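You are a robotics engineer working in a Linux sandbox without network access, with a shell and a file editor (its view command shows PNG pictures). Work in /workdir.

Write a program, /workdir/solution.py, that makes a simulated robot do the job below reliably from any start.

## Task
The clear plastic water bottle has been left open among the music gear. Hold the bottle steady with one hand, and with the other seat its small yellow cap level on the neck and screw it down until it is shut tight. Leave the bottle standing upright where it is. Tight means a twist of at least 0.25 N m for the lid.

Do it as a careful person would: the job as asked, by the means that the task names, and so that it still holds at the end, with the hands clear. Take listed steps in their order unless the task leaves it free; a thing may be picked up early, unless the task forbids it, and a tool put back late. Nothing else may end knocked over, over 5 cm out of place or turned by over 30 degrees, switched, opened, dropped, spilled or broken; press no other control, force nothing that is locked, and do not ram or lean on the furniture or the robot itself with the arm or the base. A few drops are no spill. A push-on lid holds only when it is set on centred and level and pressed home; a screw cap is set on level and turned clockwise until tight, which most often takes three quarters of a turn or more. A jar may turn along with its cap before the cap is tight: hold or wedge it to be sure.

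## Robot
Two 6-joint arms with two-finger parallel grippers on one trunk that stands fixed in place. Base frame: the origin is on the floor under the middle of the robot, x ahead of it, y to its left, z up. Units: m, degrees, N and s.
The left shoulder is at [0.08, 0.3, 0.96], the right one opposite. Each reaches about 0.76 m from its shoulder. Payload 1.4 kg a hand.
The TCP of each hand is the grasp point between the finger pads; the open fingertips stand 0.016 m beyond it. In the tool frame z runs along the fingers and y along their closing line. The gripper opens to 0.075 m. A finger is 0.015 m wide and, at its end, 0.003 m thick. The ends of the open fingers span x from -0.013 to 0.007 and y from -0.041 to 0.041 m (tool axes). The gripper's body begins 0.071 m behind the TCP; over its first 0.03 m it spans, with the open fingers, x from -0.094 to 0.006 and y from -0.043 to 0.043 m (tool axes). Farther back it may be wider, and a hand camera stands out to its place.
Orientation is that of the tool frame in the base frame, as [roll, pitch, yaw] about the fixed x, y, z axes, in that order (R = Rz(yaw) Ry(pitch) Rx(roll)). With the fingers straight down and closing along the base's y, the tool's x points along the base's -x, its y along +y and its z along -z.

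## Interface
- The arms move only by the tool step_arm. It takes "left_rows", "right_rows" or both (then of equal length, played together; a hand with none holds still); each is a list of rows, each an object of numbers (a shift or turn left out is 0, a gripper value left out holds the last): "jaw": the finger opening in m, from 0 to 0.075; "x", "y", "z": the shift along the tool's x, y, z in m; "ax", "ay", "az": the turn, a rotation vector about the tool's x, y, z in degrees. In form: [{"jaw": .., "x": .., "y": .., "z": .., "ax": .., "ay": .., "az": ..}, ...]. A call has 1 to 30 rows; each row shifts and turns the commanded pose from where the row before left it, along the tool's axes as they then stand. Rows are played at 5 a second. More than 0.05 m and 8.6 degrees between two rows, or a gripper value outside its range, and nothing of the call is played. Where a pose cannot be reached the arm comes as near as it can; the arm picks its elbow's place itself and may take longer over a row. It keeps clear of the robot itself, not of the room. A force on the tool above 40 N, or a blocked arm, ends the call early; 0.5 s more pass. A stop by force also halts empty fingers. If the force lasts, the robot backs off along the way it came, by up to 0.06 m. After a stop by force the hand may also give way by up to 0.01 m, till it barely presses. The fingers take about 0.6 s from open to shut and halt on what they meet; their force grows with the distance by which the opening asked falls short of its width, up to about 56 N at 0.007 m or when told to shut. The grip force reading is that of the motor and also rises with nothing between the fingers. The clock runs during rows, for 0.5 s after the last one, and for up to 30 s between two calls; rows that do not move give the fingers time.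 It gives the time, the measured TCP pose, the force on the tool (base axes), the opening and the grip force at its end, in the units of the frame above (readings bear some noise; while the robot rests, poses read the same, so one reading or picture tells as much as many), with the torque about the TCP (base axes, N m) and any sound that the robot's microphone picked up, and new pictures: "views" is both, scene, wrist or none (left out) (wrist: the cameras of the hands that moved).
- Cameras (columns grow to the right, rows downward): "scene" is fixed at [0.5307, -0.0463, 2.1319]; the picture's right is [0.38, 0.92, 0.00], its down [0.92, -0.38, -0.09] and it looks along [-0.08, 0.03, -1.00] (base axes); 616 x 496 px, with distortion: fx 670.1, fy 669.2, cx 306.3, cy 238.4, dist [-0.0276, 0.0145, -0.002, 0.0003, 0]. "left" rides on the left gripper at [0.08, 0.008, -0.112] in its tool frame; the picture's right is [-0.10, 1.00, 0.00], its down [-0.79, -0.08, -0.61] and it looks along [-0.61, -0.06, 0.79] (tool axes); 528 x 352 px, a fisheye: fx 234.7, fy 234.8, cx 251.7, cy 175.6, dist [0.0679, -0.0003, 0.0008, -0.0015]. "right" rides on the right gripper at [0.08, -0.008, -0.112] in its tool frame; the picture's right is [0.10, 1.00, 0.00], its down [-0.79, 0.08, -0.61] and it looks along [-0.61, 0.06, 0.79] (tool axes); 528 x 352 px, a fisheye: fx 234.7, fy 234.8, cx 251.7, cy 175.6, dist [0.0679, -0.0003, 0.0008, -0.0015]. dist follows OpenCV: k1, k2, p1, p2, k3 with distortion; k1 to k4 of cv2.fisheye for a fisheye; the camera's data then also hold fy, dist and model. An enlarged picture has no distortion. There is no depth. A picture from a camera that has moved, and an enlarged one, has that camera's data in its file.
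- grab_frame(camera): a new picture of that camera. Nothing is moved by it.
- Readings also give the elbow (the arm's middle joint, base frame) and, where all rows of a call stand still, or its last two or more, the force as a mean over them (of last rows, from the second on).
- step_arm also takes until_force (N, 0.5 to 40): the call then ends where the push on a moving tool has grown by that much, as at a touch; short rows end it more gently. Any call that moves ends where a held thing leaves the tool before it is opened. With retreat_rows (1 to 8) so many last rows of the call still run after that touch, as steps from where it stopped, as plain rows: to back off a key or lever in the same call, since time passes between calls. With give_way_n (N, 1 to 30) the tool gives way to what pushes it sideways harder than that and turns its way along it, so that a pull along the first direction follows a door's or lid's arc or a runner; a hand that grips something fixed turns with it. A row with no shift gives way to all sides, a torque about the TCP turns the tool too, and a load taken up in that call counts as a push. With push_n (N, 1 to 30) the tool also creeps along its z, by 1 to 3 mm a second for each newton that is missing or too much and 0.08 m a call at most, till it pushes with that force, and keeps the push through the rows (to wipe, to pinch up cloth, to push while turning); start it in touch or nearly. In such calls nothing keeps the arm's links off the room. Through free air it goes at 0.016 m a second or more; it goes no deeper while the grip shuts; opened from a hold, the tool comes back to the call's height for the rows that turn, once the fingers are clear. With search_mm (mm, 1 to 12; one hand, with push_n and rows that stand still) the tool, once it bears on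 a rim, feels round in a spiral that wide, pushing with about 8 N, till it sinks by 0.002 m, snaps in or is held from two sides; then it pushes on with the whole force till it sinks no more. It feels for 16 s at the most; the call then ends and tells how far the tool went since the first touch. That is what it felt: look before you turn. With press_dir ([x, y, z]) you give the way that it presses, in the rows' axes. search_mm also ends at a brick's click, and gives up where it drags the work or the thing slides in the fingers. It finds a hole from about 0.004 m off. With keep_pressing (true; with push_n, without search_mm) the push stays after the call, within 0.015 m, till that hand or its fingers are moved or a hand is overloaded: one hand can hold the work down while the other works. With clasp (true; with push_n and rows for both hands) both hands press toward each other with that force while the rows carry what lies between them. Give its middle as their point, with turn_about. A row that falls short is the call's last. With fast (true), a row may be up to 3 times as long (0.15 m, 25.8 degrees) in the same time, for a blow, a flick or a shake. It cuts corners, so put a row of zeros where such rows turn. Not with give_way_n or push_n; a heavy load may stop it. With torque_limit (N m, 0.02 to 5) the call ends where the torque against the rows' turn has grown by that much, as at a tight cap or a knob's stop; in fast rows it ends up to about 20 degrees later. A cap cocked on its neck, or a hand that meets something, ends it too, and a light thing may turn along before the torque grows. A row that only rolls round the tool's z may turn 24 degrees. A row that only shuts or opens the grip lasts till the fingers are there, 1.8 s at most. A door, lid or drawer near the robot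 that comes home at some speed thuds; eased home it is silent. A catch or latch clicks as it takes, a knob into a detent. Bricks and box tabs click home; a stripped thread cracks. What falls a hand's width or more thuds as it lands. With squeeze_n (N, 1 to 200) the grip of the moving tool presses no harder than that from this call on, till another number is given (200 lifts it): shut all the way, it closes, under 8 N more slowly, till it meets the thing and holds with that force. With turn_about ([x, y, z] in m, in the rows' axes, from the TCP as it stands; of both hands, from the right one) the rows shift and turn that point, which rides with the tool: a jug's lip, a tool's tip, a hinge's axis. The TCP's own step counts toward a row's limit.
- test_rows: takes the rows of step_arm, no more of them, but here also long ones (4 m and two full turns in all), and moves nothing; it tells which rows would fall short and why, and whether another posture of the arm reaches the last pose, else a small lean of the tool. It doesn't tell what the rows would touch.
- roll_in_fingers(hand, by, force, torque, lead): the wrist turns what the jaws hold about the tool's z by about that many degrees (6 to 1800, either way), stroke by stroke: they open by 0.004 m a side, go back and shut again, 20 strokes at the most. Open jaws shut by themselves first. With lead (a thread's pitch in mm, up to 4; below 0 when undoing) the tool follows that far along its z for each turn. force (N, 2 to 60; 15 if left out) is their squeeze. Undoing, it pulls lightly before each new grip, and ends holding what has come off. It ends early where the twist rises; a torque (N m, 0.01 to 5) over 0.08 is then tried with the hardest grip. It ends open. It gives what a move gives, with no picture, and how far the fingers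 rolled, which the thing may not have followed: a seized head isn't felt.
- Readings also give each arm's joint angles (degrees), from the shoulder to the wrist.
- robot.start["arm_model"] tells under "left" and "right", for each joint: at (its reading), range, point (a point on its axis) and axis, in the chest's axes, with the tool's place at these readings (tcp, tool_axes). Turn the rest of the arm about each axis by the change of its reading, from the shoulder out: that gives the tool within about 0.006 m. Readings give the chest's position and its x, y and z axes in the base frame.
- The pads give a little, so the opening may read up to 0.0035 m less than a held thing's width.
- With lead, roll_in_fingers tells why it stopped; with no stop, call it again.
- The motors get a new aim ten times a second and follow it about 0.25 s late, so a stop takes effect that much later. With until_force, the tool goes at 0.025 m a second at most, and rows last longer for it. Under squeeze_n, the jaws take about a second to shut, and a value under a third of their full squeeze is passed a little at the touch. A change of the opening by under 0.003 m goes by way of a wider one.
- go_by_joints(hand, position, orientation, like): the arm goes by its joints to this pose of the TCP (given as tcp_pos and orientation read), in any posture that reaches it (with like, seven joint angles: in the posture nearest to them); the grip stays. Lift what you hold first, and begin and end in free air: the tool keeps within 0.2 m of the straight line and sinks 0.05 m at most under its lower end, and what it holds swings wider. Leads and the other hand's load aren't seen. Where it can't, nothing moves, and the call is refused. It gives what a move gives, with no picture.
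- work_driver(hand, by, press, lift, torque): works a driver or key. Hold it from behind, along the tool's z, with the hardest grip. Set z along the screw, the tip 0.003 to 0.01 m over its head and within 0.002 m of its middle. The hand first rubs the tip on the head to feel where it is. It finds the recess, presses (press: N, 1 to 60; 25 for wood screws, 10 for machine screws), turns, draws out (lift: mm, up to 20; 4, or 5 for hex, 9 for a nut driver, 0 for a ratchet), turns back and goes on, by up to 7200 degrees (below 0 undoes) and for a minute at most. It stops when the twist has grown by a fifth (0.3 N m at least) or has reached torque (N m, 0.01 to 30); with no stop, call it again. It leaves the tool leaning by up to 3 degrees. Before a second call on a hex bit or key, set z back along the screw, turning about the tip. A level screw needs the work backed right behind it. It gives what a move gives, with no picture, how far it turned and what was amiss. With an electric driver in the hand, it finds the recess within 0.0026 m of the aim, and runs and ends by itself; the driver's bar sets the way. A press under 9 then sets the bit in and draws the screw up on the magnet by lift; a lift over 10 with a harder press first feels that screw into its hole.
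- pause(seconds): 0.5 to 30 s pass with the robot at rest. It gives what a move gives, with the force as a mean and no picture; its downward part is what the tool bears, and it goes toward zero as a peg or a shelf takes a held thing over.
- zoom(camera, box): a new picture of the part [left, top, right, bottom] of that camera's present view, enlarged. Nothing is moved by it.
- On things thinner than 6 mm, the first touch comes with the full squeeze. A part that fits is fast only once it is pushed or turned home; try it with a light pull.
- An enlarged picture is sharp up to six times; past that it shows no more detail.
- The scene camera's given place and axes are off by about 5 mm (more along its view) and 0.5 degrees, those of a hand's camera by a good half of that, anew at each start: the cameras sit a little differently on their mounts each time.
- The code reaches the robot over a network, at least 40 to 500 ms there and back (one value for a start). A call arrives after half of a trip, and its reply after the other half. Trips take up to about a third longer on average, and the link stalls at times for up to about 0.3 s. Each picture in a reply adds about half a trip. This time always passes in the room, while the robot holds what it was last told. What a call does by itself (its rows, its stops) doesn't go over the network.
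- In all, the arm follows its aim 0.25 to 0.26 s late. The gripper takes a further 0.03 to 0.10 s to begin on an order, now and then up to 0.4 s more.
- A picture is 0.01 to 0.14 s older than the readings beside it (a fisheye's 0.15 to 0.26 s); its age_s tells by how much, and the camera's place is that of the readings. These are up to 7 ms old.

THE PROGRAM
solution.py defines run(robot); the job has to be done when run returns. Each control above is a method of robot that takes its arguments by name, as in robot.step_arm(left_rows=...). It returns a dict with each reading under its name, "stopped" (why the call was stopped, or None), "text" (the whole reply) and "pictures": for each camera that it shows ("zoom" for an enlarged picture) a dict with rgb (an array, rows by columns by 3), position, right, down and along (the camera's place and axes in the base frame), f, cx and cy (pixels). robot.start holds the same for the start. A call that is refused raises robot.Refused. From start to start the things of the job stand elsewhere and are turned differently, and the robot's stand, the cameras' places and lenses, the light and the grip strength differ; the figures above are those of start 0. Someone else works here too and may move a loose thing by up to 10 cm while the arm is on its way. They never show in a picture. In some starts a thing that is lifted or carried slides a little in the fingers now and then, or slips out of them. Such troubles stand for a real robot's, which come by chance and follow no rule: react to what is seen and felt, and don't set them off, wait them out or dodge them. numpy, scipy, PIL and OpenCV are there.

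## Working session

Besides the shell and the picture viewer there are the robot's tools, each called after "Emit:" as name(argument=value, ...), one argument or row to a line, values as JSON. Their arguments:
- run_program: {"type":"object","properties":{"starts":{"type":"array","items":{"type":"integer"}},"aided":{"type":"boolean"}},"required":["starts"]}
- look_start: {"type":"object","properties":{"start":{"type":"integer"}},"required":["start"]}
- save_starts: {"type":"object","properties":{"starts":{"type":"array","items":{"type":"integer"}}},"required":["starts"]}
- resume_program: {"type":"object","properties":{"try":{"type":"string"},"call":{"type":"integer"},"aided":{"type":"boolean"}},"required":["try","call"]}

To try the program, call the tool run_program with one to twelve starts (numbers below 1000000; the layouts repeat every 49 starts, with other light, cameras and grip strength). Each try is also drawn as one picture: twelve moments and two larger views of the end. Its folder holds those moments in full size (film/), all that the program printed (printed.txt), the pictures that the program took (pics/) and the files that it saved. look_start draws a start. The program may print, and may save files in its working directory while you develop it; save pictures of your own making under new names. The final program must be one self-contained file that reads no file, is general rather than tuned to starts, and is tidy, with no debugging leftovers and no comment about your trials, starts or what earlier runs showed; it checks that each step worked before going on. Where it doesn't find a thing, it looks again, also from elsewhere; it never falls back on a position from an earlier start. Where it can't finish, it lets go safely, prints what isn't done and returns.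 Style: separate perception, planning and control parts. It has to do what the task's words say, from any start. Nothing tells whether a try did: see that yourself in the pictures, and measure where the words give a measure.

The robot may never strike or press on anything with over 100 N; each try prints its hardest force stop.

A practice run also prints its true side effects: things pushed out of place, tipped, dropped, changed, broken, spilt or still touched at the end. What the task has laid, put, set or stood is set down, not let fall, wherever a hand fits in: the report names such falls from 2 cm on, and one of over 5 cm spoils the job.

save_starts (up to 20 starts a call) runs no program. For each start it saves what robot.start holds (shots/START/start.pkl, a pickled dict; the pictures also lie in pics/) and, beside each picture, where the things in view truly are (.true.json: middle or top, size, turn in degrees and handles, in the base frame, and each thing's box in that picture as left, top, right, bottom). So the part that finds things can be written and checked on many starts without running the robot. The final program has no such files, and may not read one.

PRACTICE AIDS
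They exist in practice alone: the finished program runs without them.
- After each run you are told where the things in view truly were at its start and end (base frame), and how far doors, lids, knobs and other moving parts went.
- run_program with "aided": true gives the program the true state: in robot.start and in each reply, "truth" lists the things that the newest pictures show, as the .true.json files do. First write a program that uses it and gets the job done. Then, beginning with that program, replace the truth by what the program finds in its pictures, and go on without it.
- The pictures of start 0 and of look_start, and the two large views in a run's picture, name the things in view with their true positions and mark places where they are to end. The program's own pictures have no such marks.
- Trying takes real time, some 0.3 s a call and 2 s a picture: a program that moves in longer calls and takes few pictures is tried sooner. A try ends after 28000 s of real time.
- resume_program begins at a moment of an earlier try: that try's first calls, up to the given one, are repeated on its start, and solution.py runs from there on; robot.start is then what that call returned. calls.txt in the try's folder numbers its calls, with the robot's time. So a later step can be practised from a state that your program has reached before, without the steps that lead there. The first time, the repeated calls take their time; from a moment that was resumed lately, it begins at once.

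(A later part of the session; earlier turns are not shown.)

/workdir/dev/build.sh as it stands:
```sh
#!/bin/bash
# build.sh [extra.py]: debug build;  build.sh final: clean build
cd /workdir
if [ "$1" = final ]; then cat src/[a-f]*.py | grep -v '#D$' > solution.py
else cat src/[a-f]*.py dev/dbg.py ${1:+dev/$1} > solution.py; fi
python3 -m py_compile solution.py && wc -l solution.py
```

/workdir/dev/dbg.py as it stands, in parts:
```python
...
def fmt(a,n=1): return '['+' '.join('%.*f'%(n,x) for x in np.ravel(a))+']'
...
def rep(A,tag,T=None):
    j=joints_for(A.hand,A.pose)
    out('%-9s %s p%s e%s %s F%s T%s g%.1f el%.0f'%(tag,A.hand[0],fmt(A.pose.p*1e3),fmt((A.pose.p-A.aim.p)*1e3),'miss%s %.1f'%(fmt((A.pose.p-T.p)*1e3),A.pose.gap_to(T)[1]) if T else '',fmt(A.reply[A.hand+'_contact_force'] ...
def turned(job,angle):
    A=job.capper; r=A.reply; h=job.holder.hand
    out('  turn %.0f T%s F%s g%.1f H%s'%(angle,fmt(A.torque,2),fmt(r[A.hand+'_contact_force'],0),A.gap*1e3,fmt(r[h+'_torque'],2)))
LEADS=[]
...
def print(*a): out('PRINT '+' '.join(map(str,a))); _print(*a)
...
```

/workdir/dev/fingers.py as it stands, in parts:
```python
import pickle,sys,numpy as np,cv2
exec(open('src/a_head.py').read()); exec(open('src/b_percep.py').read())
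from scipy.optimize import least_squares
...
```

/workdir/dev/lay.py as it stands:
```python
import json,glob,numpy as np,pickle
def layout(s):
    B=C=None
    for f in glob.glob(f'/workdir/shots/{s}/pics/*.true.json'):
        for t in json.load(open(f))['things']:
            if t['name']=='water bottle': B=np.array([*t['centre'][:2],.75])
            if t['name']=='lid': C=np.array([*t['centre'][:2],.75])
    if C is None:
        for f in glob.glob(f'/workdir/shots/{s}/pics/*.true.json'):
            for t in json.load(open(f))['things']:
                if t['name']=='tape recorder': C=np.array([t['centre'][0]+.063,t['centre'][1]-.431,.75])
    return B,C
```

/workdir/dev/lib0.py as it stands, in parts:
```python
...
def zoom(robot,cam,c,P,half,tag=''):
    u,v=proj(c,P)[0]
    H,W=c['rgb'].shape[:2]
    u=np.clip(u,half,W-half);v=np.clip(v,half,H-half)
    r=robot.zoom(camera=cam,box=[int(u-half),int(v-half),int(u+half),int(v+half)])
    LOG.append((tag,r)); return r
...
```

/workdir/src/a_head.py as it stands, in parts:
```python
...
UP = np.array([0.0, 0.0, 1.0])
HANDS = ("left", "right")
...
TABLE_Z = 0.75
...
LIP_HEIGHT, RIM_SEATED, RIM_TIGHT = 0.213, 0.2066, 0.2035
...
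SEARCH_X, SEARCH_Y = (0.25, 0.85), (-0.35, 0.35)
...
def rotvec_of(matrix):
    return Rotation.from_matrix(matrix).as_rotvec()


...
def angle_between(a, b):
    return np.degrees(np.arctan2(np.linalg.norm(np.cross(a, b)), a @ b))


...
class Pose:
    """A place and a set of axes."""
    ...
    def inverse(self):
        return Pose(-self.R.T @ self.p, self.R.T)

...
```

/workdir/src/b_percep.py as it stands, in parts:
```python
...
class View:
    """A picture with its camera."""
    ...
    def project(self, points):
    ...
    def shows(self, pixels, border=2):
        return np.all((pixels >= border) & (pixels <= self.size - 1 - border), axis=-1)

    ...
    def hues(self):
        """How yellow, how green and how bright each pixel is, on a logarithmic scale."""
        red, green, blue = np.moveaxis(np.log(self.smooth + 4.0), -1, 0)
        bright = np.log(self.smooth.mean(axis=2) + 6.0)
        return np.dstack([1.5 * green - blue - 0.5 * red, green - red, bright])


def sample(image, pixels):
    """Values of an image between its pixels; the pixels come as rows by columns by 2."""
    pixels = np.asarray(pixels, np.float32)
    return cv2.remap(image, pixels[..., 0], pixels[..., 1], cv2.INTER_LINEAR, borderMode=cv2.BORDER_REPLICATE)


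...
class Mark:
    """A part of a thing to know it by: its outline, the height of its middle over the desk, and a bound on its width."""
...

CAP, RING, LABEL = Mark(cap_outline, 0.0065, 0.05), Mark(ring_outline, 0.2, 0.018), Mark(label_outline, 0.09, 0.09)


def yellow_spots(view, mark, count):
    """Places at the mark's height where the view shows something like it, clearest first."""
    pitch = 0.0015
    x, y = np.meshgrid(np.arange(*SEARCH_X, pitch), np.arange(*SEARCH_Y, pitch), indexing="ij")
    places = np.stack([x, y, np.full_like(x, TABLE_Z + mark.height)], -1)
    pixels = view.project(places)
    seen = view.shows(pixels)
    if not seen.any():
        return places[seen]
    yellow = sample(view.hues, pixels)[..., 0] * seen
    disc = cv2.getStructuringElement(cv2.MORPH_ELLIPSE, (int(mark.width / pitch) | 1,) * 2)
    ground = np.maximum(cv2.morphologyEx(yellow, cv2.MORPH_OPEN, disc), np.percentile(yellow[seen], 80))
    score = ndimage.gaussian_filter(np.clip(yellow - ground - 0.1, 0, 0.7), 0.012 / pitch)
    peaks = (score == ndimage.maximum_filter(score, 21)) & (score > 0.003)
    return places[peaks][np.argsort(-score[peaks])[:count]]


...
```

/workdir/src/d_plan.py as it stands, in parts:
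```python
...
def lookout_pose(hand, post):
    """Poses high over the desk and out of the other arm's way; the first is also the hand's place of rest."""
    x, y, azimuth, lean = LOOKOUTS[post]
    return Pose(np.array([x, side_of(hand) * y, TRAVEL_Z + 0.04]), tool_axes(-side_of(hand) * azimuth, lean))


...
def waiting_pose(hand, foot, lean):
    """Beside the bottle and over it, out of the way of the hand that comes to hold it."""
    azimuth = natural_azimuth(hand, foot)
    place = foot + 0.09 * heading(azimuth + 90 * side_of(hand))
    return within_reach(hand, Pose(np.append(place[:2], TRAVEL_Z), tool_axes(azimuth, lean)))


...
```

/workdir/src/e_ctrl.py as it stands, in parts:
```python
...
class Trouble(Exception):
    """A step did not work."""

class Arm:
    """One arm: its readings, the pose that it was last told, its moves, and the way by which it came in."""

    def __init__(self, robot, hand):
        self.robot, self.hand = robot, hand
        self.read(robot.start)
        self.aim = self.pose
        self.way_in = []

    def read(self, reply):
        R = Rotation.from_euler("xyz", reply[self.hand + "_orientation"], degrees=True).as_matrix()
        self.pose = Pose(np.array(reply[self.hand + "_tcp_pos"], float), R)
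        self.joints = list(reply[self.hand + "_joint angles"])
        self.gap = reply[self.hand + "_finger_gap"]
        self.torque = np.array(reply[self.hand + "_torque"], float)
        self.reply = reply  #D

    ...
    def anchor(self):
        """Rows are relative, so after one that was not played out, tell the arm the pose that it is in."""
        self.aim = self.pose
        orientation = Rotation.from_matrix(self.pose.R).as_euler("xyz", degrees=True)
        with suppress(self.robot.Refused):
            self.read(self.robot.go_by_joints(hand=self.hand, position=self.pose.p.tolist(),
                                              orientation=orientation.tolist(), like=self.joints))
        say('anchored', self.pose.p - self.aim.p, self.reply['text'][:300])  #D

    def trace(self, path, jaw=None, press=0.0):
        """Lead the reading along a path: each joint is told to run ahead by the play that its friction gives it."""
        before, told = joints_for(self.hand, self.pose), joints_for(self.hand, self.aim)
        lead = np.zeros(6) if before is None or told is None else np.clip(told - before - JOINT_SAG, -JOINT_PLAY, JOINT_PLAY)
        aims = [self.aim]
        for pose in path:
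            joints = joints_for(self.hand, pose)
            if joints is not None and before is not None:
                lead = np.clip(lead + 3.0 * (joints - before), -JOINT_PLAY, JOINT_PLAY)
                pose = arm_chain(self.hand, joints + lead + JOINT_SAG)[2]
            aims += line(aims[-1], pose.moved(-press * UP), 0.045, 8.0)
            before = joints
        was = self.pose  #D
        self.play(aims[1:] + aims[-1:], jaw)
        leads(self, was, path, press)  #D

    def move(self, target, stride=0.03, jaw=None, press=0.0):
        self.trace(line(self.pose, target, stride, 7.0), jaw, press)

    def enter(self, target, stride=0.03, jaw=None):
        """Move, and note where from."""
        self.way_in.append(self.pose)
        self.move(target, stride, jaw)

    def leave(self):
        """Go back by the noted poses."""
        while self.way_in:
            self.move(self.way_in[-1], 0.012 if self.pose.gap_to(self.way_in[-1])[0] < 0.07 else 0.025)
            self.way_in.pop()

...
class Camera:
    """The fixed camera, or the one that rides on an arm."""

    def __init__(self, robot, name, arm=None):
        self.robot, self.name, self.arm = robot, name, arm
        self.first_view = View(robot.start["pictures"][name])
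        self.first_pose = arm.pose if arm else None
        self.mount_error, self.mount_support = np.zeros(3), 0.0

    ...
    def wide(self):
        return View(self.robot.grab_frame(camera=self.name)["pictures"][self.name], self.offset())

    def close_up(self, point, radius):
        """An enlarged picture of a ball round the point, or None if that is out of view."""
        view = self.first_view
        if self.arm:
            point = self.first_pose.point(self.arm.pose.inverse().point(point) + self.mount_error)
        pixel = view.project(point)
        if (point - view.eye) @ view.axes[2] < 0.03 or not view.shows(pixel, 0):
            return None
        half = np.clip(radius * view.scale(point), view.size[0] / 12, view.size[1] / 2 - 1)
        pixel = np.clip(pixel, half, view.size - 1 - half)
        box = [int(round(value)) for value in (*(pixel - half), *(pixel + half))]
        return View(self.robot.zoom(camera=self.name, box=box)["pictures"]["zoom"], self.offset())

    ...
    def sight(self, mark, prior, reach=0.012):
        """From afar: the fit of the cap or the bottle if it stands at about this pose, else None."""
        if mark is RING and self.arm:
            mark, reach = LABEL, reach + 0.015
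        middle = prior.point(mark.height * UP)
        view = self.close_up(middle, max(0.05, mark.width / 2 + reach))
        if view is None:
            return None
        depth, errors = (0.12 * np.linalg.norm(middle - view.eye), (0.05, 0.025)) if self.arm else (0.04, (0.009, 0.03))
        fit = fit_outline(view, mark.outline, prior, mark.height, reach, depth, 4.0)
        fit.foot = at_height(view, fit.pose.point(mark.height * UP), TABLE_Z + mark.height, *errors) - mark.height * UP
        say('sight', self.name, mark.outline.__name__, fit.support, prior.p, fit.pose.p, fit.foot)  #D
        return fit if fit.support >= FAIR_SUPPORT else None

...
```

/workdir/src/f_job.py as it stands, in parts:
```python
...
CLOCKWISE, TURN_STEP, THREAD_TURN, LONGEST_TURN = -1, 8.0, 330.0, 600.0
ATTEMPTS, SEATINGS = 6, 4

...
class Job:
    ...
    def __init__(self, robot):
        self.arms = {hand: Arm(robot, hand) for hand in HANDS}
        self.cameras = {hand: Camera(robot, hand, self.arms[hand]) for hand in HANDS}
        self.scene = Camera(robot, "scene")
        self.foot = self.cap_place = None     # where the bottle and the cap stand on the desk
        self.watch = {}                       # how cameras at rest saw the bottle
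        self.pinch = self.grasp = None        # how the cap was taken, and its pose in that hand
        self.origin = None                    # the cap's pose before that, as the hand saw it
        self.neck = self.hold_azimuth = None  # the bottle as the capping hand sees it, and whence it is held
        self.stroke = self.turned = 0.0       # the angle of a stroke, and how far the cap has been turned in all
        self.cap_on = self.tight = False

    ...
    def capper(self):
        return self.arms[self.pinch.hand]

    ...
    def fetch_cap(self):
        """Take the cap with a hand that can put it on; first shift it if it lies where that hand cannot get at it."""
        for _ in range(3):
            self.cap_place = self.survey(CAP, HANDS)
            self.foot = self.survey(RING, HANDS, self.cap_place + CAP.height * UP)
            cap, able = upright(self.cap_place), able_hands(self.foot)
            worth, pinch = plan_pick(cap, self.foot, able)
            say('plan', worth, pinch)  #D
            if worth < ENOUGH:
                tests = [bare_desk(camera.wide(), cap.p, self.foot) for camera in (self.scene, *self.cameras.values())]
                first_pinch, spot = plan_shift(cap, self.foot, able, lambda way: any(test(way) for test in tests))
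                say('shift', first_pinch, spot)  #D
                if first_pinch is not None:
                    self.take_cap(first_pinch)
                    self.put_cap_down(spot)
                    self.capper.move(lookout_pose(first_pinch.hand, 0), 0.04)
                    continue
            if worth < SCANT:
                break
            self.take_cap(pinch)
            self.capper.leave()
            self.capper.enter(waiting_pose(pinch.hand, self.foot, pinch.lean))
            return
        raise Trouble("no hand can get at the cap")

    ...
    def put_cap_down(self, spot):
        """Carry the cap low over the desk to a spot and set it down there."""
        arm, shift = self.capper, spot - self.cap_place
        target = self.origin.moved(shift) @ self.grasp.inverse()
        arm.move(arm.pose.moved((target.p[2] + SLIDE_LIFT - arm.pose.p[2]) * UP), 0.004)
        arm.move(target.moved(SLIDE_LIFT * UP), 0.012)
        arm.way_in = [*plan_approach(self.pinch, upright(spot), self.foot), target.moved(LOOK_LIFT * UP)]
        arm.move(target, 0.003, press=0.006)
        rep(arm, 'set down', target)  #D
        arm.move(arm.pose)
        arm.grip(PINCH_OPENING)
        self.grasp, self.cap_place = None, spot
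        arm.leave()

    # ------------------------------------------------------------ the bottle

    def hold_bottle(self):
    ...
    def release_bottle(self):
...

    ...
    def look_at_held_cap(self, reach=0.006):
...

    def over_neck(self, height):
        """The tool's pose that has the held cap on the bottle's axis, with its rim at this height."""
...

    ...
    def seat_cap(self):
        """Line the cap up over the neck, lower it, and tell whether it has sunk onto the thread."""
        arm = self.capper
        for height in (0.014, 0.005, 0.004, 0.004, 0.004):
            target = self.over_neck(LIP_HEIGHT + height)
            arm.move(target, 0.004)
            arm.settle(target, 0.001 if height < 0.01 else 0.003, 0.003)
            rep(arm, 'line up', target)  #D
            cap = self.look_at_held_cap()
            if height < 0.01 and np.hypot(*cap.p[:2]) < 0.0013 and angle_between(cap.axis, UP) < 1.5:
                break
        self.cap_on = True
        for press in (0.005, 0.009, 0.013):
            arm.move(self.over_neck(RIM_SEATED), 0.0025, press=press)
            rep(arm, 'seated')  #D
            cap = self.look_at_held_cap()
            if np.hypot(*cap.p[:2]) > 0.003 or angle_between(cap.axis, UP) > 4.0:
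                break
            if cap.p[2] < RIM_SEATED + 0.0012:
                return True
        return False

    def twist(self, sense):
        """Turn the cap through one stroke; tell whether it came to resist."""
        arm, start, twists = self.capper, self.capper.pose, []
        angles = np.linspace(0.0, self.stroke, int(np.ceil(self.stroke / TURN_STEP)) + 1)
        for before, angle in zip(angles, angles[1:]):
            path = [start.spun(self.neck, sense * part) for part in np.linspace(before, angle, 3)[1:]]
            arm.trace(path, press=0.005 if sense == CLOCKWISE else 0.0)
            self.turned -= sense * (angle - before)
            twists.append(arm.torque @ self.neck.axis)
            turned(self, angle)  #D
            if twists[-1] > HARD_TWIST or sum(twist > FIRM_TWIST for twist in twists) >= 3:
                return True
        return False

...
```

```bash
cd /workdir && sed -i 's/^JOINT_PLAY = .*/JOINT_PLAY = np.array([0.21, 0.83, 0.5, 0.45, 0.28, 0.26])/; s/^JOINT_SAG = .*/JOINT_SAG = np.array([0.0, 0.0, -0.2, 0.0, 0.0, 0.0])/' src/e_ctrl.py; sed -i "s/, self.reply\['text'\]\[:300\])  #D/)  #D/" src/e_ctrl.py; for s in 11 13 20; do echo == $s; grep -v ' fit \|sight' runs/019_start$s/trace.txt | sed -n '/first stroke/,/turn 1/p' | cut -c1-200; done
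```

```text
== 11
 37  48.6 first stroke Pinch(right az74 l54 b0) 70.000
 40  51.8 neck [-2.6 -12.9 243.6] [0.6 1.5] in hand [9.7 1.0 18.5] | w[531 29 857] y-6 t0 l[530 16 1000] y7 t2
 41  54.6 line up   r p[524.5 28.2 1007.3] e[-0.0 -2.8 4.4] miss[-1.1 -1.3 -2.5] 0.4 F[-0 -1 1] T[-0.03 -0.02 -0.01] g30.4 el51
 42  54.6 neck [0.2 -2.1 226.1] [0.5 1.8] in hand [10.4 0.9 18.4] | w[531 29 857] y-5 t0 l[532 28 982] y7 t1
 46  59.7 line up   r p[524.2 29.3 997.2] e[-0.9 -1.8 3.1] miss[-0.0 -0.7 -1.8] 0.6 F[-6 -3 -2] T[-0.01 -0.03 -0.05] g30.4 el56
 47  59.7 neck [0.4 0.4 215.7] [0.6 0.4] in hand [10.6 0.8 18.3] | w[531 29 857] y-5 t0 l[532 29 972] y7 t1
 48  61.7 seated    r p[524.9 30.0 995.4] e[1.9 1.2 8.1]  F[4 0 3] T[-0.09 0.12 -0.03] g30.4 el60
 49  61.7 neck [1.7 1.2 213.9] [-1.3 -0.8] in hand [10.4 1.0 17.8] | w[531 29 857] y-5 t0 l[533 31 970] y7 t1
 50  63.5 seated    r p[527.5 32.2 994.6] e[2.9 2.3 19.8]  F[-5 -2 2] T[-0.04 0.07 -0.04] g30.4 el61
 51  63.5 neck [4.9 3.8 214.2] [-2.4 -1.7] in hand [10.3 0.8 18.0] | w[531 29 857] y-5 t0 l[536 33 970] y7 t2
 53  65.9 neck [3.4 2.8 226.4] [-2.2 -1.7] in hand [10.2 0.7 18.5] | w[531 29 857] y-5 t0 l[535 32 982] y7 t2
 54  67.3 line up   r p[523.9 28.6 1012.4] e[-1.6 0.3 7.1] miss[-0.6 0.6 2.7] 0.6 F[-3 -0 -0] T[0.04 0.00 0.03] g30.4 el54
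 55  67.3 neck [-0.7 -0.0 231.5] [-1.0 -0.5] in hand [10.6 0.9 18.4] | w[531 29 857] y-5 t0 l[531 30 987] y7 t1
 56  69.3 line up   r p[524.6 28.5 999.8] e[-1.1 -0.1 7.8] miss[-0.6 -0.7 0.7] 0.2 F[0 1 2] T[0.01 0.03 0.00] g30.4 el55
 57  69.3 neck [-0.4 0.0 218.9] [0.4 0.1] in hand [10.4 1.0 17.9] | w[531 29 857] y-5 t0 l[531 29 975] y7 t1
 58  71.5 seated    r p[524.6 29.8 988.3] e[-0.1 0.2 13.0]  F[5 2 5] T[-0.11 0.27 0.06] g30.8 el58
 59  71.5 neck [-0.2 0.0 207.1] [-0.4 -0.4] in hand [10.5 0.7 18.0] | w[531 29 857] y-5 t0 l[532 30 963] y7 t0
 60  73.1   turn 8 T[-0.07 0.25 0.04] F[5 2 4] g30.8 H[-0.13 -0.03 0.02]
 61  74.3   turn 16 T[0.01 0.05 0.07] F[3 0 2] g30.8 H[-0.07 0.05 0.00]
== 13
 41  57.0 first stroke Pinch(right az75 l54 b0) 70.000
 44  60.1 neck [0.4 -3.4 247.3] [-0.2 0.0] in hand [7.1 1.5 16.0] | w[494 64 857] y148 t0 l[496 60 1003] y0 t1
 45  63.0 line up   r p[493.9 60.0 999.8] e[1.2 -2.6 3.7] miss[0.1 -1.9 2.8] 0.2 F[-2 -2 0] T[-0.01 -0.03 0.05] g30.4 el52
 46  63.0 neck [0.9 -2.6 230.5] [0.4 1.0] in hand [7.7 1.6 16.3] | w[494 63 856] y148 t0 l[496 62 986] y0 t1
 55  73.7 line up   r p[491.6 61.6 986.1] e[0.4 -1.1 -8.4] miss[-1.3 -0.9 -1.1] 0.5 F[-0 -1 -1] T[0.02 0.00 0.00] g30.4 el56
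 56  73.7 neck [-1.4 0.0 215.8] [0.9 0.5] in hand [7.5 1.2 16.2] | w[494 63 856] y148 t0 l[493 64 972] y0 t2
 58  76.2 line up   r p[493.1 61.4 988.0] e[1.7 0.2 -6.1] miss[0.4 0.0 0.8] 0.1 F[6 3 1] T[0.02 0.01 -0.02] g30.4 el57
 59  76.2 neck [-0.2 0.9 217.7] [0.1 0.1] in hand [7.7 1.1 16.2] | w[494 63 856] y148 t0 l[494 65 974] y0 t1
 60  78.5 seated    r p[495.5 62.5 983.8] e[1.8 3.0 9.3]  F[4 3 4] T[-0.06 0.07 -0.02] g30.4 el60
 61  78.5 neck [2.1 2.8 214.2] [-1.3 -1.0] in hand [7.6 1.2 15.9] | w[494 63 856] y148 t0 l[496 67 970] y0 t3
 63  81.1 neck [2.5 1.4 228.5] [-1.4 -1.1] in hand [7.4 1.3 16.2] | w[494 63 856] y148 t0 l[497 66 984] y0 t3
 65  83.7 line up   r p[495.1 59.0 995.9] e[-0.1 1.0 7.6] miss[0.6 -0.8 -0.9] 0.4 F[-3 -1 -0] T[0.04 0.00 0.01] g30.4 el54
 66  83.7 neck [0.2 -0.1 226.4] [0.4 0.2] in hand [7.5 1.5 16.7] | w[494 63 856] y148 t0 l[495 64 982] y0 t1
 67  85.6 line up   r p[493.9 59.3 988.0] e[0.3 -0.4 -3.5] miss[-0.9 0.1 0.6] 0.6 F[4 2 1] T[-0.02 0.08 0.01] g30.4 el56
 68  85.6 neck [-0.1 -0.9 217.9] [0.7 0.4] in hand [7.6 1.6 16.2] | w[494 63 856] y148 t0 l[494 63 974] y0 t1
 69  87.9 seated    r p[492.6 61.2 976.8] e[-0.1 0.4 1.1]  F[5 2 4] T[-0.18 0.13 0.01] g30.4 el59
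 70  87.9 neck [-0.4 -1.0 207.1] [0.2 -0.7] in hand [7.5 1.0 15.5] | w[494 63 857] y148 t0 l[494 63 963] y-1 t0
 71  89.6   turn 8 T[-0.19 0.16 0.13] F[9 4 2] g30.4 H[0.07 -0.01 0.01]
 72  90.9   turn 16 T[-0.14 0.02 0.06] F[4 2 3] g30.4 H[0.01 0.08 -0.07]
== 20
 86 141.5 first stroke Pinch(right az62 l54 b0) 70.000
 89 145.7 neck [-19.0 -20.3 239.4] [-2.6 -2.8] in hand [15.9 0.3 22.7] | w[582 -117 857] y126 t0 l[563 -139 996] y36 t4
 90 149.7 line up   r p[580.0 -122.5 1002.8] e[-0.5 -2.2 3.0] miss[-0.2 -1.0 -1.2] 0.2 F[-5 -1 -1] T[0.03 -0.08 0.06] g30.4 el40
 91 149.7 neck [-0.3 -2.2 226.1] [-0.3 -0.7] in hand [15.8 0.5 22.2] | w[582 -117 857] y126 t0 l[582 -120 982] y36 t1
100 163.5 line up   r p[579.3 -119.8 990.7] e[-1.6 -1.2 8.5] miss[-0.9 0.1 -4.1] 0.3 F[-1 -0 1] T[0.01 0.03 0.02] g30.4 el42
101 163.5 neck [-1.3 0.3 213.9] [0.4 -0.0] in hand [15.8 0.3 22.6] | w[582 -117 857] y126 t0 l[581 -117 970] y36 t2
107 172.7 line up   r p[581.2 -120.2 992.2] e[-1.0 -1.2 -1.5] miss[0.7 -0.1 -1.6] 0.1 F[-3 -1 -2] T[0.02 -0.05 0.05] g30.4 el42
108 172.7 neck [0.4 0.6 215.1] [-0.1 -0.1] in hand [15.9 0.2 22.2] | w[582 -117 857] y126 t0 l[583 -117 971] y36 t1
109 175.5 seated    r p[581.7 -119.5 984.0] e[1.7 0.8 1.3]  F[6 0 3] T[0.04 0.09 0.01] g30.4 el45
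110 175.5 neck [-0.0 0.1 207.0] [-1.0 -0.1] in hand [15.8 0.6 22.0] | w[583 -117 857] y126 t0 l[584 -116 963] y36 t0
111 177.9   turn 8 T[0.06 0.17 0.11] F[3 -1 2] g30.4 H[0.03 -0.06 0.05]
112 179.5   turn 16 T[0.06 0.19 0.11] F[6 1 2] g30.4 H[0.03 -0.03 0.05]
```

```bash
cd /workdir && head -40 runs/019_start20/trace.txt | cut -c1-220; cat dev/t_search.py | head -50; ls shots | wc -l
```

```text
  3   4.6 calibrated left 1.000 [0.7 0.0 -1.4]
  7  13.2 calibrated right 0.960 [0.9 4.5 -5.2]
 10  16.8 sight scene cap_outline 0.958 [658.0 -86.0 750.0] [659.5 -88.7 677.7] [658.5 -86.7 750.0]
 10  16.8 survey cap [658.5 -86.7 750.0] | w[582 -117 856] y126 t0 l[651 -85 756] y-45 t0
 14  20.7 sight left label_outline 0.054 [455.5 139.0 750.0] [438.7 130.9 778.7] [427.9 143.5 750.0]
 15  20.7 sight left label_outline 0.152 [577.0 335.5 750.0] [559.4 332.8 803.7] [532.5 334.5 750.0]
 16  20.7 sight left label_outline 0.053 [454.0 94.0 750.0] [430.3 89.0 728.1] [437.5 78.3 750.0]
 20  29.3 sight right label_outline 0.751 [577.0 -135.5 750.0] [576.2 -123.5 753.4] [575.2 -126.0 750.0]
 21  33.1 survey bottle [575.2 -126.0 750.0] | w[582 -117 856] y126 t0 l[651 -85 756] y-45 t0
 21  33.1 plan -0.009 Pinch(right az-30 l50 b0)
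 24  33.1 shift Pinch(left az-30 l54 b-12) [658.5 -26.7 750.0]
 25  33.1 sight scene ring_outline 0.985 [575.2 -126.0 750.0] [588.1 -118.4 768.0] [588.5 -117.0 750.0]
 26  33.1 sight right label_outline 0.750 [575.2 -126.0 750.0] [576.0 -123.5 753.4] [575.0 -126.0 750.0]
 28  42.2 sight scene ring_outline 0.984 [588.1 -118.4 768.0] [587.3 -120.6 769.7] [588.6 -116.9 750.0]
 29  46.3 low       l p[641.2 -38.6 810.0] e[-0.2 1.6 4.9]  F[-7 4 1] T[0.04 0.02 -0.04] g43.9 el41
 30  46.3 sight scene ring_outline 0.985 [588.1 -118.4 768.0] [587.7 -120.5 769.6] [588.6 -116.9 750.0]
 31  46.3 fit cap_outline 0.843 [650.7 -93.7 763.4] [-7.8 -6.9 7.4] [-4.2 0.9]
 33  50.3 fit cap_outline 0.833 [651.6 -94.2 764.9] [1.0 -0.5 1.5] [-3.4 0.4]
 36  56.3 at cap    l p[641.8 -84.6 784.8] e[2.7 -0.4 8.8] miss[0.2 -0.8 0.8] 0.1 F[-8 5 2] T[-0.04 -0.04 -0.02] g43.9 el28
 37  58.1 pinched   l p[642.2 -84.4 784.5] e[3.1 -0.2 8.5]  F[1 -0 -0] T[0.06 0.04 0.02] g31.0 el28
 39  62.1 TRUTH lid [0.649, -0.084, 0.761] -> [0.648, -0.028, 0.762] tilt 7
 40  63.7 set down  l p[643.4 -25.0 784.3] e[3.0 -3.0 13.8] miss[1.2 -0.6 -0.2] 0.5 F[-3 1 2] T[-0.02 0.00 0.05] g31.0 el47
 48  75.9 sight scene cap_outline 1.000 [659.5 -30.5 750.0] [659.4 -30.5 699.1] [658.8 -31.1 750.0]
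 48  75.9 survey cap [658.8 -31.1 750.0] | w[582 -117 856] y126 t0 l[651 -30 756] y-42 t0
 52  79.8 sight left label_outline 0.048 [455.5 164.5 750.0] [430.7 147.0 781.4] [418.8 160.5 750.0]
 53  79.8 sight left label_outline 0.174 [578.5 334.0 750.0] [559.1 332.1 799.9] [536.9 333.1 750.0]
 54  79.8 sight left label_outline 0.051 [454.0 92.5 750.0] [457.8 95.4 776.3] [450.7 106.0 750.0]
 55  79.8 sight left label_outline 0.160 [695.5 260.5 750.0] [698.6 282.9 722.0] [710.9 276.7 750.0]
 59  89.8 sight right label_outline 0.061 [395.5 28.0 750.0] [423.2 10.3 787.1] [417.9 -3.4 750.0]
 60  89.8 sight right label_outline 0.787 [578.5 -134.0 750.0] [574.9 -122.6 755.2] [572.9 -125.9 750.0]
 61  95.1 survey bottle [572.9 -125.9 750.0] | w[582 -117 856] y126 t0 l[651 -30 756] y-42 t0
 61  95.1 plan 0.021 Pinch(right az-6 l54 b0)
 62  95.1 sight scene ring_outline 0.985 [572.9 -125.9 750.0] [586.8 -117.5 768.1] [588.6 -117.0 750.0]
 63  95.1 sight left label_outline 0.823 [572.9 -125.9 750.0] [583.6 -111.0 771.6] [573.5 -105.7 750.0]
 65 101.2 sight scene ring_outline 0.984 [586.8 -117.5 768.1] [585.8 -120.6 770.1] [588.6 -116.9 750.0]
 66 105.3 low       r p[639.5 -10.0 807.8] e[-1.8 0.5 4.9]  F[-7 -3 1] T[0.01 0.01 -0.07] g43.9 el38
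 67 105.3 sight scene ring_outline 0.985 [586.8 -117.5 768.1] [586.3 -120.8 769.9] [588.6 -116.9 750.0]
 68 105.3 fit cap_outline 0.788 [653.5 -28.1 752.1] [-5.2 3.0 -3.9] [-0.6 -1.2]
 70 108.9 fit cap_outline 0.759 [654.0 -28.5 752.7] [0.4 -0.4 0.6] [0.5 -1.9]
 72 113.4 at cap    r p[644.9 -27.9 770.0] e[-1.6 0.7 4.3] miss[-1.3 -0.5 -0.3] 0.6 F[-7 -4 2] T[-0.06 0.02 -0.05] g43.9 el37
import sys,pickle,time; sys.path.insert(0,'dev')
for f in ('a_head','b_percep'): exec(open(f'src/{f}.py').read())
from lay import layout
np.set_printoptions(precision=1,suppress=True,linewidth=200)
def test(v,B,C):
    o=[]
    for P,h,w in ((B,.2,.018),(C,.0065,.05)):
        c=yellow_spots(v,h,w,12); d=np.hypot(*(c-P)[:,:2].T)
        o.append('n%2d r%d e%3.0f'%(len(c),d.argmin(),d.min()*1e3) if len(c) else 'none')
    return ' '.join(o)
for s in (21,42,8,47,20,12):
    L=dict(pickle.load(open(f'runs/015_start{s}/log.pkl','rb'))); B,C=layout(s)
    print(s,*[t+' '+test(View(list(L[t]['pictures'].values())[0]),B,C)+' |' for t in ('scene_all','wide_scene','wide_left','wide_right')])
for s in range(60):
    B,C=layout(s); st=pickle.load(open(f'shots/{s}/start.pkl','rb')); v=View(st['pictures']['scene']); o=[]
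    print('%2d'%s,'f%.0f'%v.focal[0],test(v,B,C),end=' | ' if s%5<4 else '\n')
60
```

```bash
cd /workdir && cat > dev/t_s20.py <<'E'
import sys,pickle; sys.path.insert(0,'dev')
def say(*a,**k): pass
for f in ('a_head','b_percep'): exec(open(f'src/{f}.py').read())
np.set_printoptions(precision=3,suppress=True,linewidth=200)
L=dict(pickle.load(open('runs/019_start20/log.pkl','rb')))
p=list(L['11']['pictures'].values())[0]; p['rgb']=cv2.imdecode(p['rgb'],1); v=View(p)
print(v.size, yellow_spots(v,RING,8))
px=v.project(np.array([.588,-.117,.95])); print(px); x,y=px.astype(int)
crop=v.rgb[y-60:y+60,x-80:x+80]; h=v.hues[y-60:y+60,x-80:x+80,0]
print(np.percentile(v.hues[...,0],[50,80,90,95]),h.max())
cv2.imwrite('dev/t.png',cv2.resize(np.hstack([crop[...,::-1],np.dstack([np.clip(h*200+50,0,255)]*3)]),None,fx=3,fy=3))
E
python3 dev/t_s20.py
```

```text
[616 500] [[ 0.664 -0.081  0.95 ]]
[183.234 256.063]
[0.236 0.267 0.275 0.281] 0.45161533[ WARN:0@0.265] global loadsave.cpp:1063 imwrite_ Unsupported depth image for selected encoder is fallbacked to CV_8U.
```

View /workdir/dev/t.png

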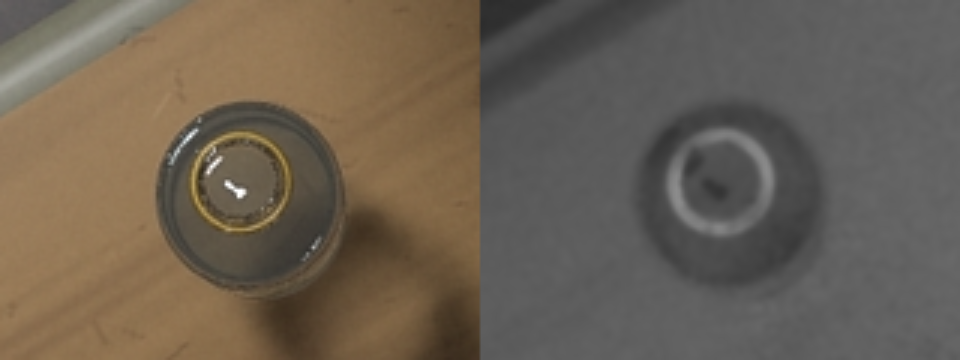

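```bash
cd /workdir && cat > dev/t_spots.py <<'E'
import sys,pickle,glob; sys.path.insert(0,'dev')
def say(*a,**k): pass
for f in ('a_head','b_percep'): exec(open(f'src/{f}.py').read())
from lay import layout
def spots(view, mark, count, margin, pct, thr):
    pitch = 0.0015
    x, y = np.meshgrid(np.arange(*SEARCH_X, pitch), np.arange(*SEARCH_Y, pitch), indexing="ij")
    places = np.stack([x, y, np.full_like(x, TABLE_Z + mark.height)], -1)
    pixels = view.project(places); seen = view.shows(pixels)
    yellow = sample(view.hues, pixels)[..., 0] * seen
    disc = cv2.getStructuringElement(cv2.MORPH_ELLIPSE, (int(mark.width / pitch) | 1,) * 2)
    ground = np.maximum(cv2.morphologyEx(yellow, cv2.MORPH_OPEN, disc), np.percentile(yellow[seen], pct))
    score = ndimage.gaussian_filter(np.clip(yellow - ground - margin, 0, 0.7), 0.012 / pitch)
    peaks = (score == ndimage.maximum_filter(score, 21)) & (score > thr)
    o=np.argsort(-score[peaks])[:count]
    return places[peaks][o],score[peaks][o]
for d in sorted(glob.glob('runs/01[5789]_*')):
    s=int(d.split('start')[1]); B,C=layout(s)
    L=pickle.load(open(d+'/log.pkl','rb'))
    for t,r in L:
        p=list(r['pictures'].values())[0]
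        if p['position'][2]>1.8 and 'zoom' in r['pictures'] and p['f']<2500: break
    else: continue
    p=dict(p)
    if p['rgb'].ndim<3: p['rgb']=cv2.imdecode(p['rgb'],1)
    v=View(p); o=[]
    for cfg in ((.1,80,.003),(.05,80,.001),(.05,50,.001),(.03,80,.001)):
        c,sc=spots(v,RING,12,*cfg); dd=np.hypot(*(c-B)[:,:2].T)
        o.append('n%2d r%d e%3.0f s%.3f'%(len(c),dd.argmin(),dd.min()*1e3,sc[dd.argmin()]) if len(c) else 'none')
    print(d[5:].ljust(12),t,' | '.join(o))
E
python3 dev/t_spots.py
```

```text
015_start20  scene_all n 2 r1 e  9 s0.004 | n 2 r1 e  6 s0.009 | n 2 r1 e  6 s0.012 | n 2 r1 e  6 s0.011
015_start8   scene_all n 3 r1 e  3 s0.021 | n 3 r1 e  1 s0.031 | n 3 r0 e  2 s0.039 | n 3 r1 e  1 s0.036
018_start0   9 n 1 r0 e 20 s0.005 | n 2 r0 e 20 s0.010 | n 3 r0 e 19 s0.015 | n 3 r1 e 19 s0.013
018_start2   9 n 2 r1 e 11 s0.004 | n 2 r1 e 11 s0.008 | n 2 r0 e 11 s0.013 | n 2 r1 e 11 s0.011
018_start7   9 n 1 r0 e 28 s0.004 | n 2 r1 e 27 s0.009 | n 2 r0 e 26 s0.014 | n 2 r1 e 26 s0.012
019_start11  9 n 2 r0 e  7 s0.007 | n 2 r0 e  5 s0.013 | n 2 r0 e  4 s0.017 | n 2 r1 e  5 s0.016
019_start20  9 n 1 r0 e 89 s0.005 | n 2 r1 e 15 s0.006 | n 2 r1 e 13 s0.010 | n 2 r1 e 15 s0.009
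```

```bash
cd /workdir && python3 - <<'E'
def sub(path, pairs):
    s=open(path).read()
    for a,b in pairs:
        assert s.count(a)==1,(path,a,s.count(a))
        s=s.replace(a,b)
    open(path,'w').write(s)
sub('src/b_percep.py',[("np.clip(yellow - ground - 0.1, 0, 0.7)","np.clip(yellow - ground - 0.05, 0, 0.7)"),("(score > 0.003)","(score > 0.001)"),
('''CAP, RING, LABEL = Mark(cap_outline, 0.0065, 0.05), Mark(ring_outline, 0.2, 0.018), Mark(label_outline, 0.09, 0.09)
''','''CAP, LABEL = Mark(cap_outline, 0.0065, 0.05), Mark(label_outline, 0.09, 0.09)
RING, CAPPED_RING = Mark(ring_outline, 0.2, 0.018), Mark(ring_outline, 0.2, 0.05)
''')])
s=open('src/e_ctrl.py').read()
a=s.index('class Arm:'); b=s.index('    def trace(self')
s=s[:a]+'''class Link:
    """The robot's controls, and its newest readings."""

    def __init__(self, robot):
        self.robot, self.start, self.readings = robot, robot.start, dict(robot.start)

    def call(self, control, **arguments):
        try:
            reply = getattr(self.robot, control)(**arguments)
        except self.robot.Refused as refusal:
            raise Trouble(f"{control} was refused: {refusal}") from refusal
        self.readings.update(reply)
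        return reply


class Arm:
    """One arm: its readings, the pose that it was last told, its moves, and the way by which it came in."""

    def __init__(self, link, hand):
        self.link, self.hand = link, hand
        self.aim = self.pose
        self.way_in = []

    def reading(self, name):
        return np.array(self.link.readings[f"{self.hand}_{name}"], float)

    @property
    def pose(self):
        return Pose(self.reading("tcp_pos"), Rotation.from_euler("xyz", self.reading("orientation"), degrees=True).as_matrix())

    @property
    def gap(self):
        return float(self.reading("finger_gap"))

    def play(self, poses, jaw=None, **options):
        """Play one row for each pose."""
        for first in range(0, len(poses), 30):
            rows, last = [], self.aim
            for pose in poses[first:first + 30]:
                step = last.inverse() @ pose
                values = [*step.p, *np.degrees(rotvec_of(step.R))]
                rows.append(dict(zip(("x", "y", "z", "ax", "ay", "az"), map(float, values))))
                last = pose
            if jaw is not None:
                rows[0]["jaw"] = float(jaw)
            reply = self.link.call("step_arm", **{self.hand + "_rows": rows}, **options)
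            self.aim = last
            if reply["stopped"] or "out of reach" in reply["text"]:
                self.anchor()
            if reply["stopped"]:
                raise Trouble(reply["stopped"])

    def anchor(self):
        """Rows are relative, so after one that was not played out, tell the arm the pose that it is in."""
        self.aim = self.pose
        with suppress(Trouble):
            self.link.call("go_by_joints", hand=self.hand, position=self.reading("tcp_pos").tolist(),
                           orientation=self.reading("orientation").tolist(), like=self.reading("joint angles").tolist())
        say('anchored', self.pose.p - self.aim.p)  #D

'''+s[b:]
open('src/e_ctrl.py','w').write(s)
sub('src/e_ctrl.py',[('''    def __init__(self, robot, name, arm=None):
        self.robot, self.name, self.arm = robot, name, arm
        self.first_view = View(robot.start["pictures"][name])''','''    def __init__(self, link, name, arm=None):
        self.link, self.name, self.arm = link, name, arm
        self.first_view = View(link.start["pictures"][name])'''),
('self.robot.grab_frame(camera=self.name)','self.link.call("grab_frame", camera=self.name)'),
('self.robot.zoom(camera=self.name, box=box)','self.link.call("zoom", camera=self.name, box=box)'),
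('if mark is RING and self.arm:','if mark is not CAP and self.arm:')])
sub('src/f_job.py',[('''        self.arms = {hand: Arm(robot, hand) for hand in HANDS}
        self.cameras = {hand: Camera(robot, hand, self.arms[hand]) for hand in HANDS}
        self.scene = Camera(robot, "scene")
''','''        link = Link(robot)
        self.arms = {hand: Arm(link, hand) for hand in HANDS}
        self.cameras = {hand: Camera(link, hand, self.arms[hand]) for hand in HANDS}
        self.scene = Camera(link, "scene")
'''),
('arm.torque @ self.neck.axis','arm.reading("torque") @ self.neck.axis'),
('ATTEMPTS, SEATINGS = 6, 4','ATTEMPTS, SEATINGS = 6, 6'),
('self.capper.enter(waiting_pose(pinch.hand, self.foot, pinch.lean))','self.capper.move(waiting_pose(pinch.hand, self.foot, pinch.lean))'),
('''        for press in (0.005, 0.009, 0.013):
            arm.move(self.over_neck(RIM_SEATED), 0.0025, press=press)
            rep(arm, 'seated')  #D
            cap = self.look_at_held_cap()
            if np.hypot(*cap.p[:2]) > 0.003 or angle_between(cap.axis, UP) > 4.0:
                break
''','''        for height, press in ((LIP_HEIGHT - 0.003, 0.0), (RIM_SEATED, 0.004), (RIM_SEATED, 0.008), (RIM_SEATED, 0.012)):
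            arm.move(self.over_neck(height), 0.0015, press=press)
            rep(arm, 'seated')  #D
            cap = self.look_at_held_cap()
            play = 0.0013 if cap.p[2] > LIP_HEIGHT - 0.001 else 0.003
            if np.hypot(*cap.p[:2]) > play or angle_between(cap.axis, UP) > 4.0:
                break
'''),
('''            arm.leave()
            self.release_bottle()
        for hand''','''            arm.leave()
            arm.move(lookout_pose(arm.hand, 0), 0.04)
            self.release_bottle()
        for hand''')])
sub('dev/dbg.py',[("fmt(A.reply[A.hand+'_contact_force'],0),fmt(A.torque,2)","fmt(A.reading('contact_force'),0),fmt(A.reading('torque'),2)"),
("r=A.reply;","r=A.link.readings;"),("(angle,fmt(A.torque,2)","(angle,fmt(A.reading('torque'),2)")])
E
grep -n "Arm(robot\|Camera(robot" src/*.py; dev/build.sh
```

```text
1322 solution.py
```

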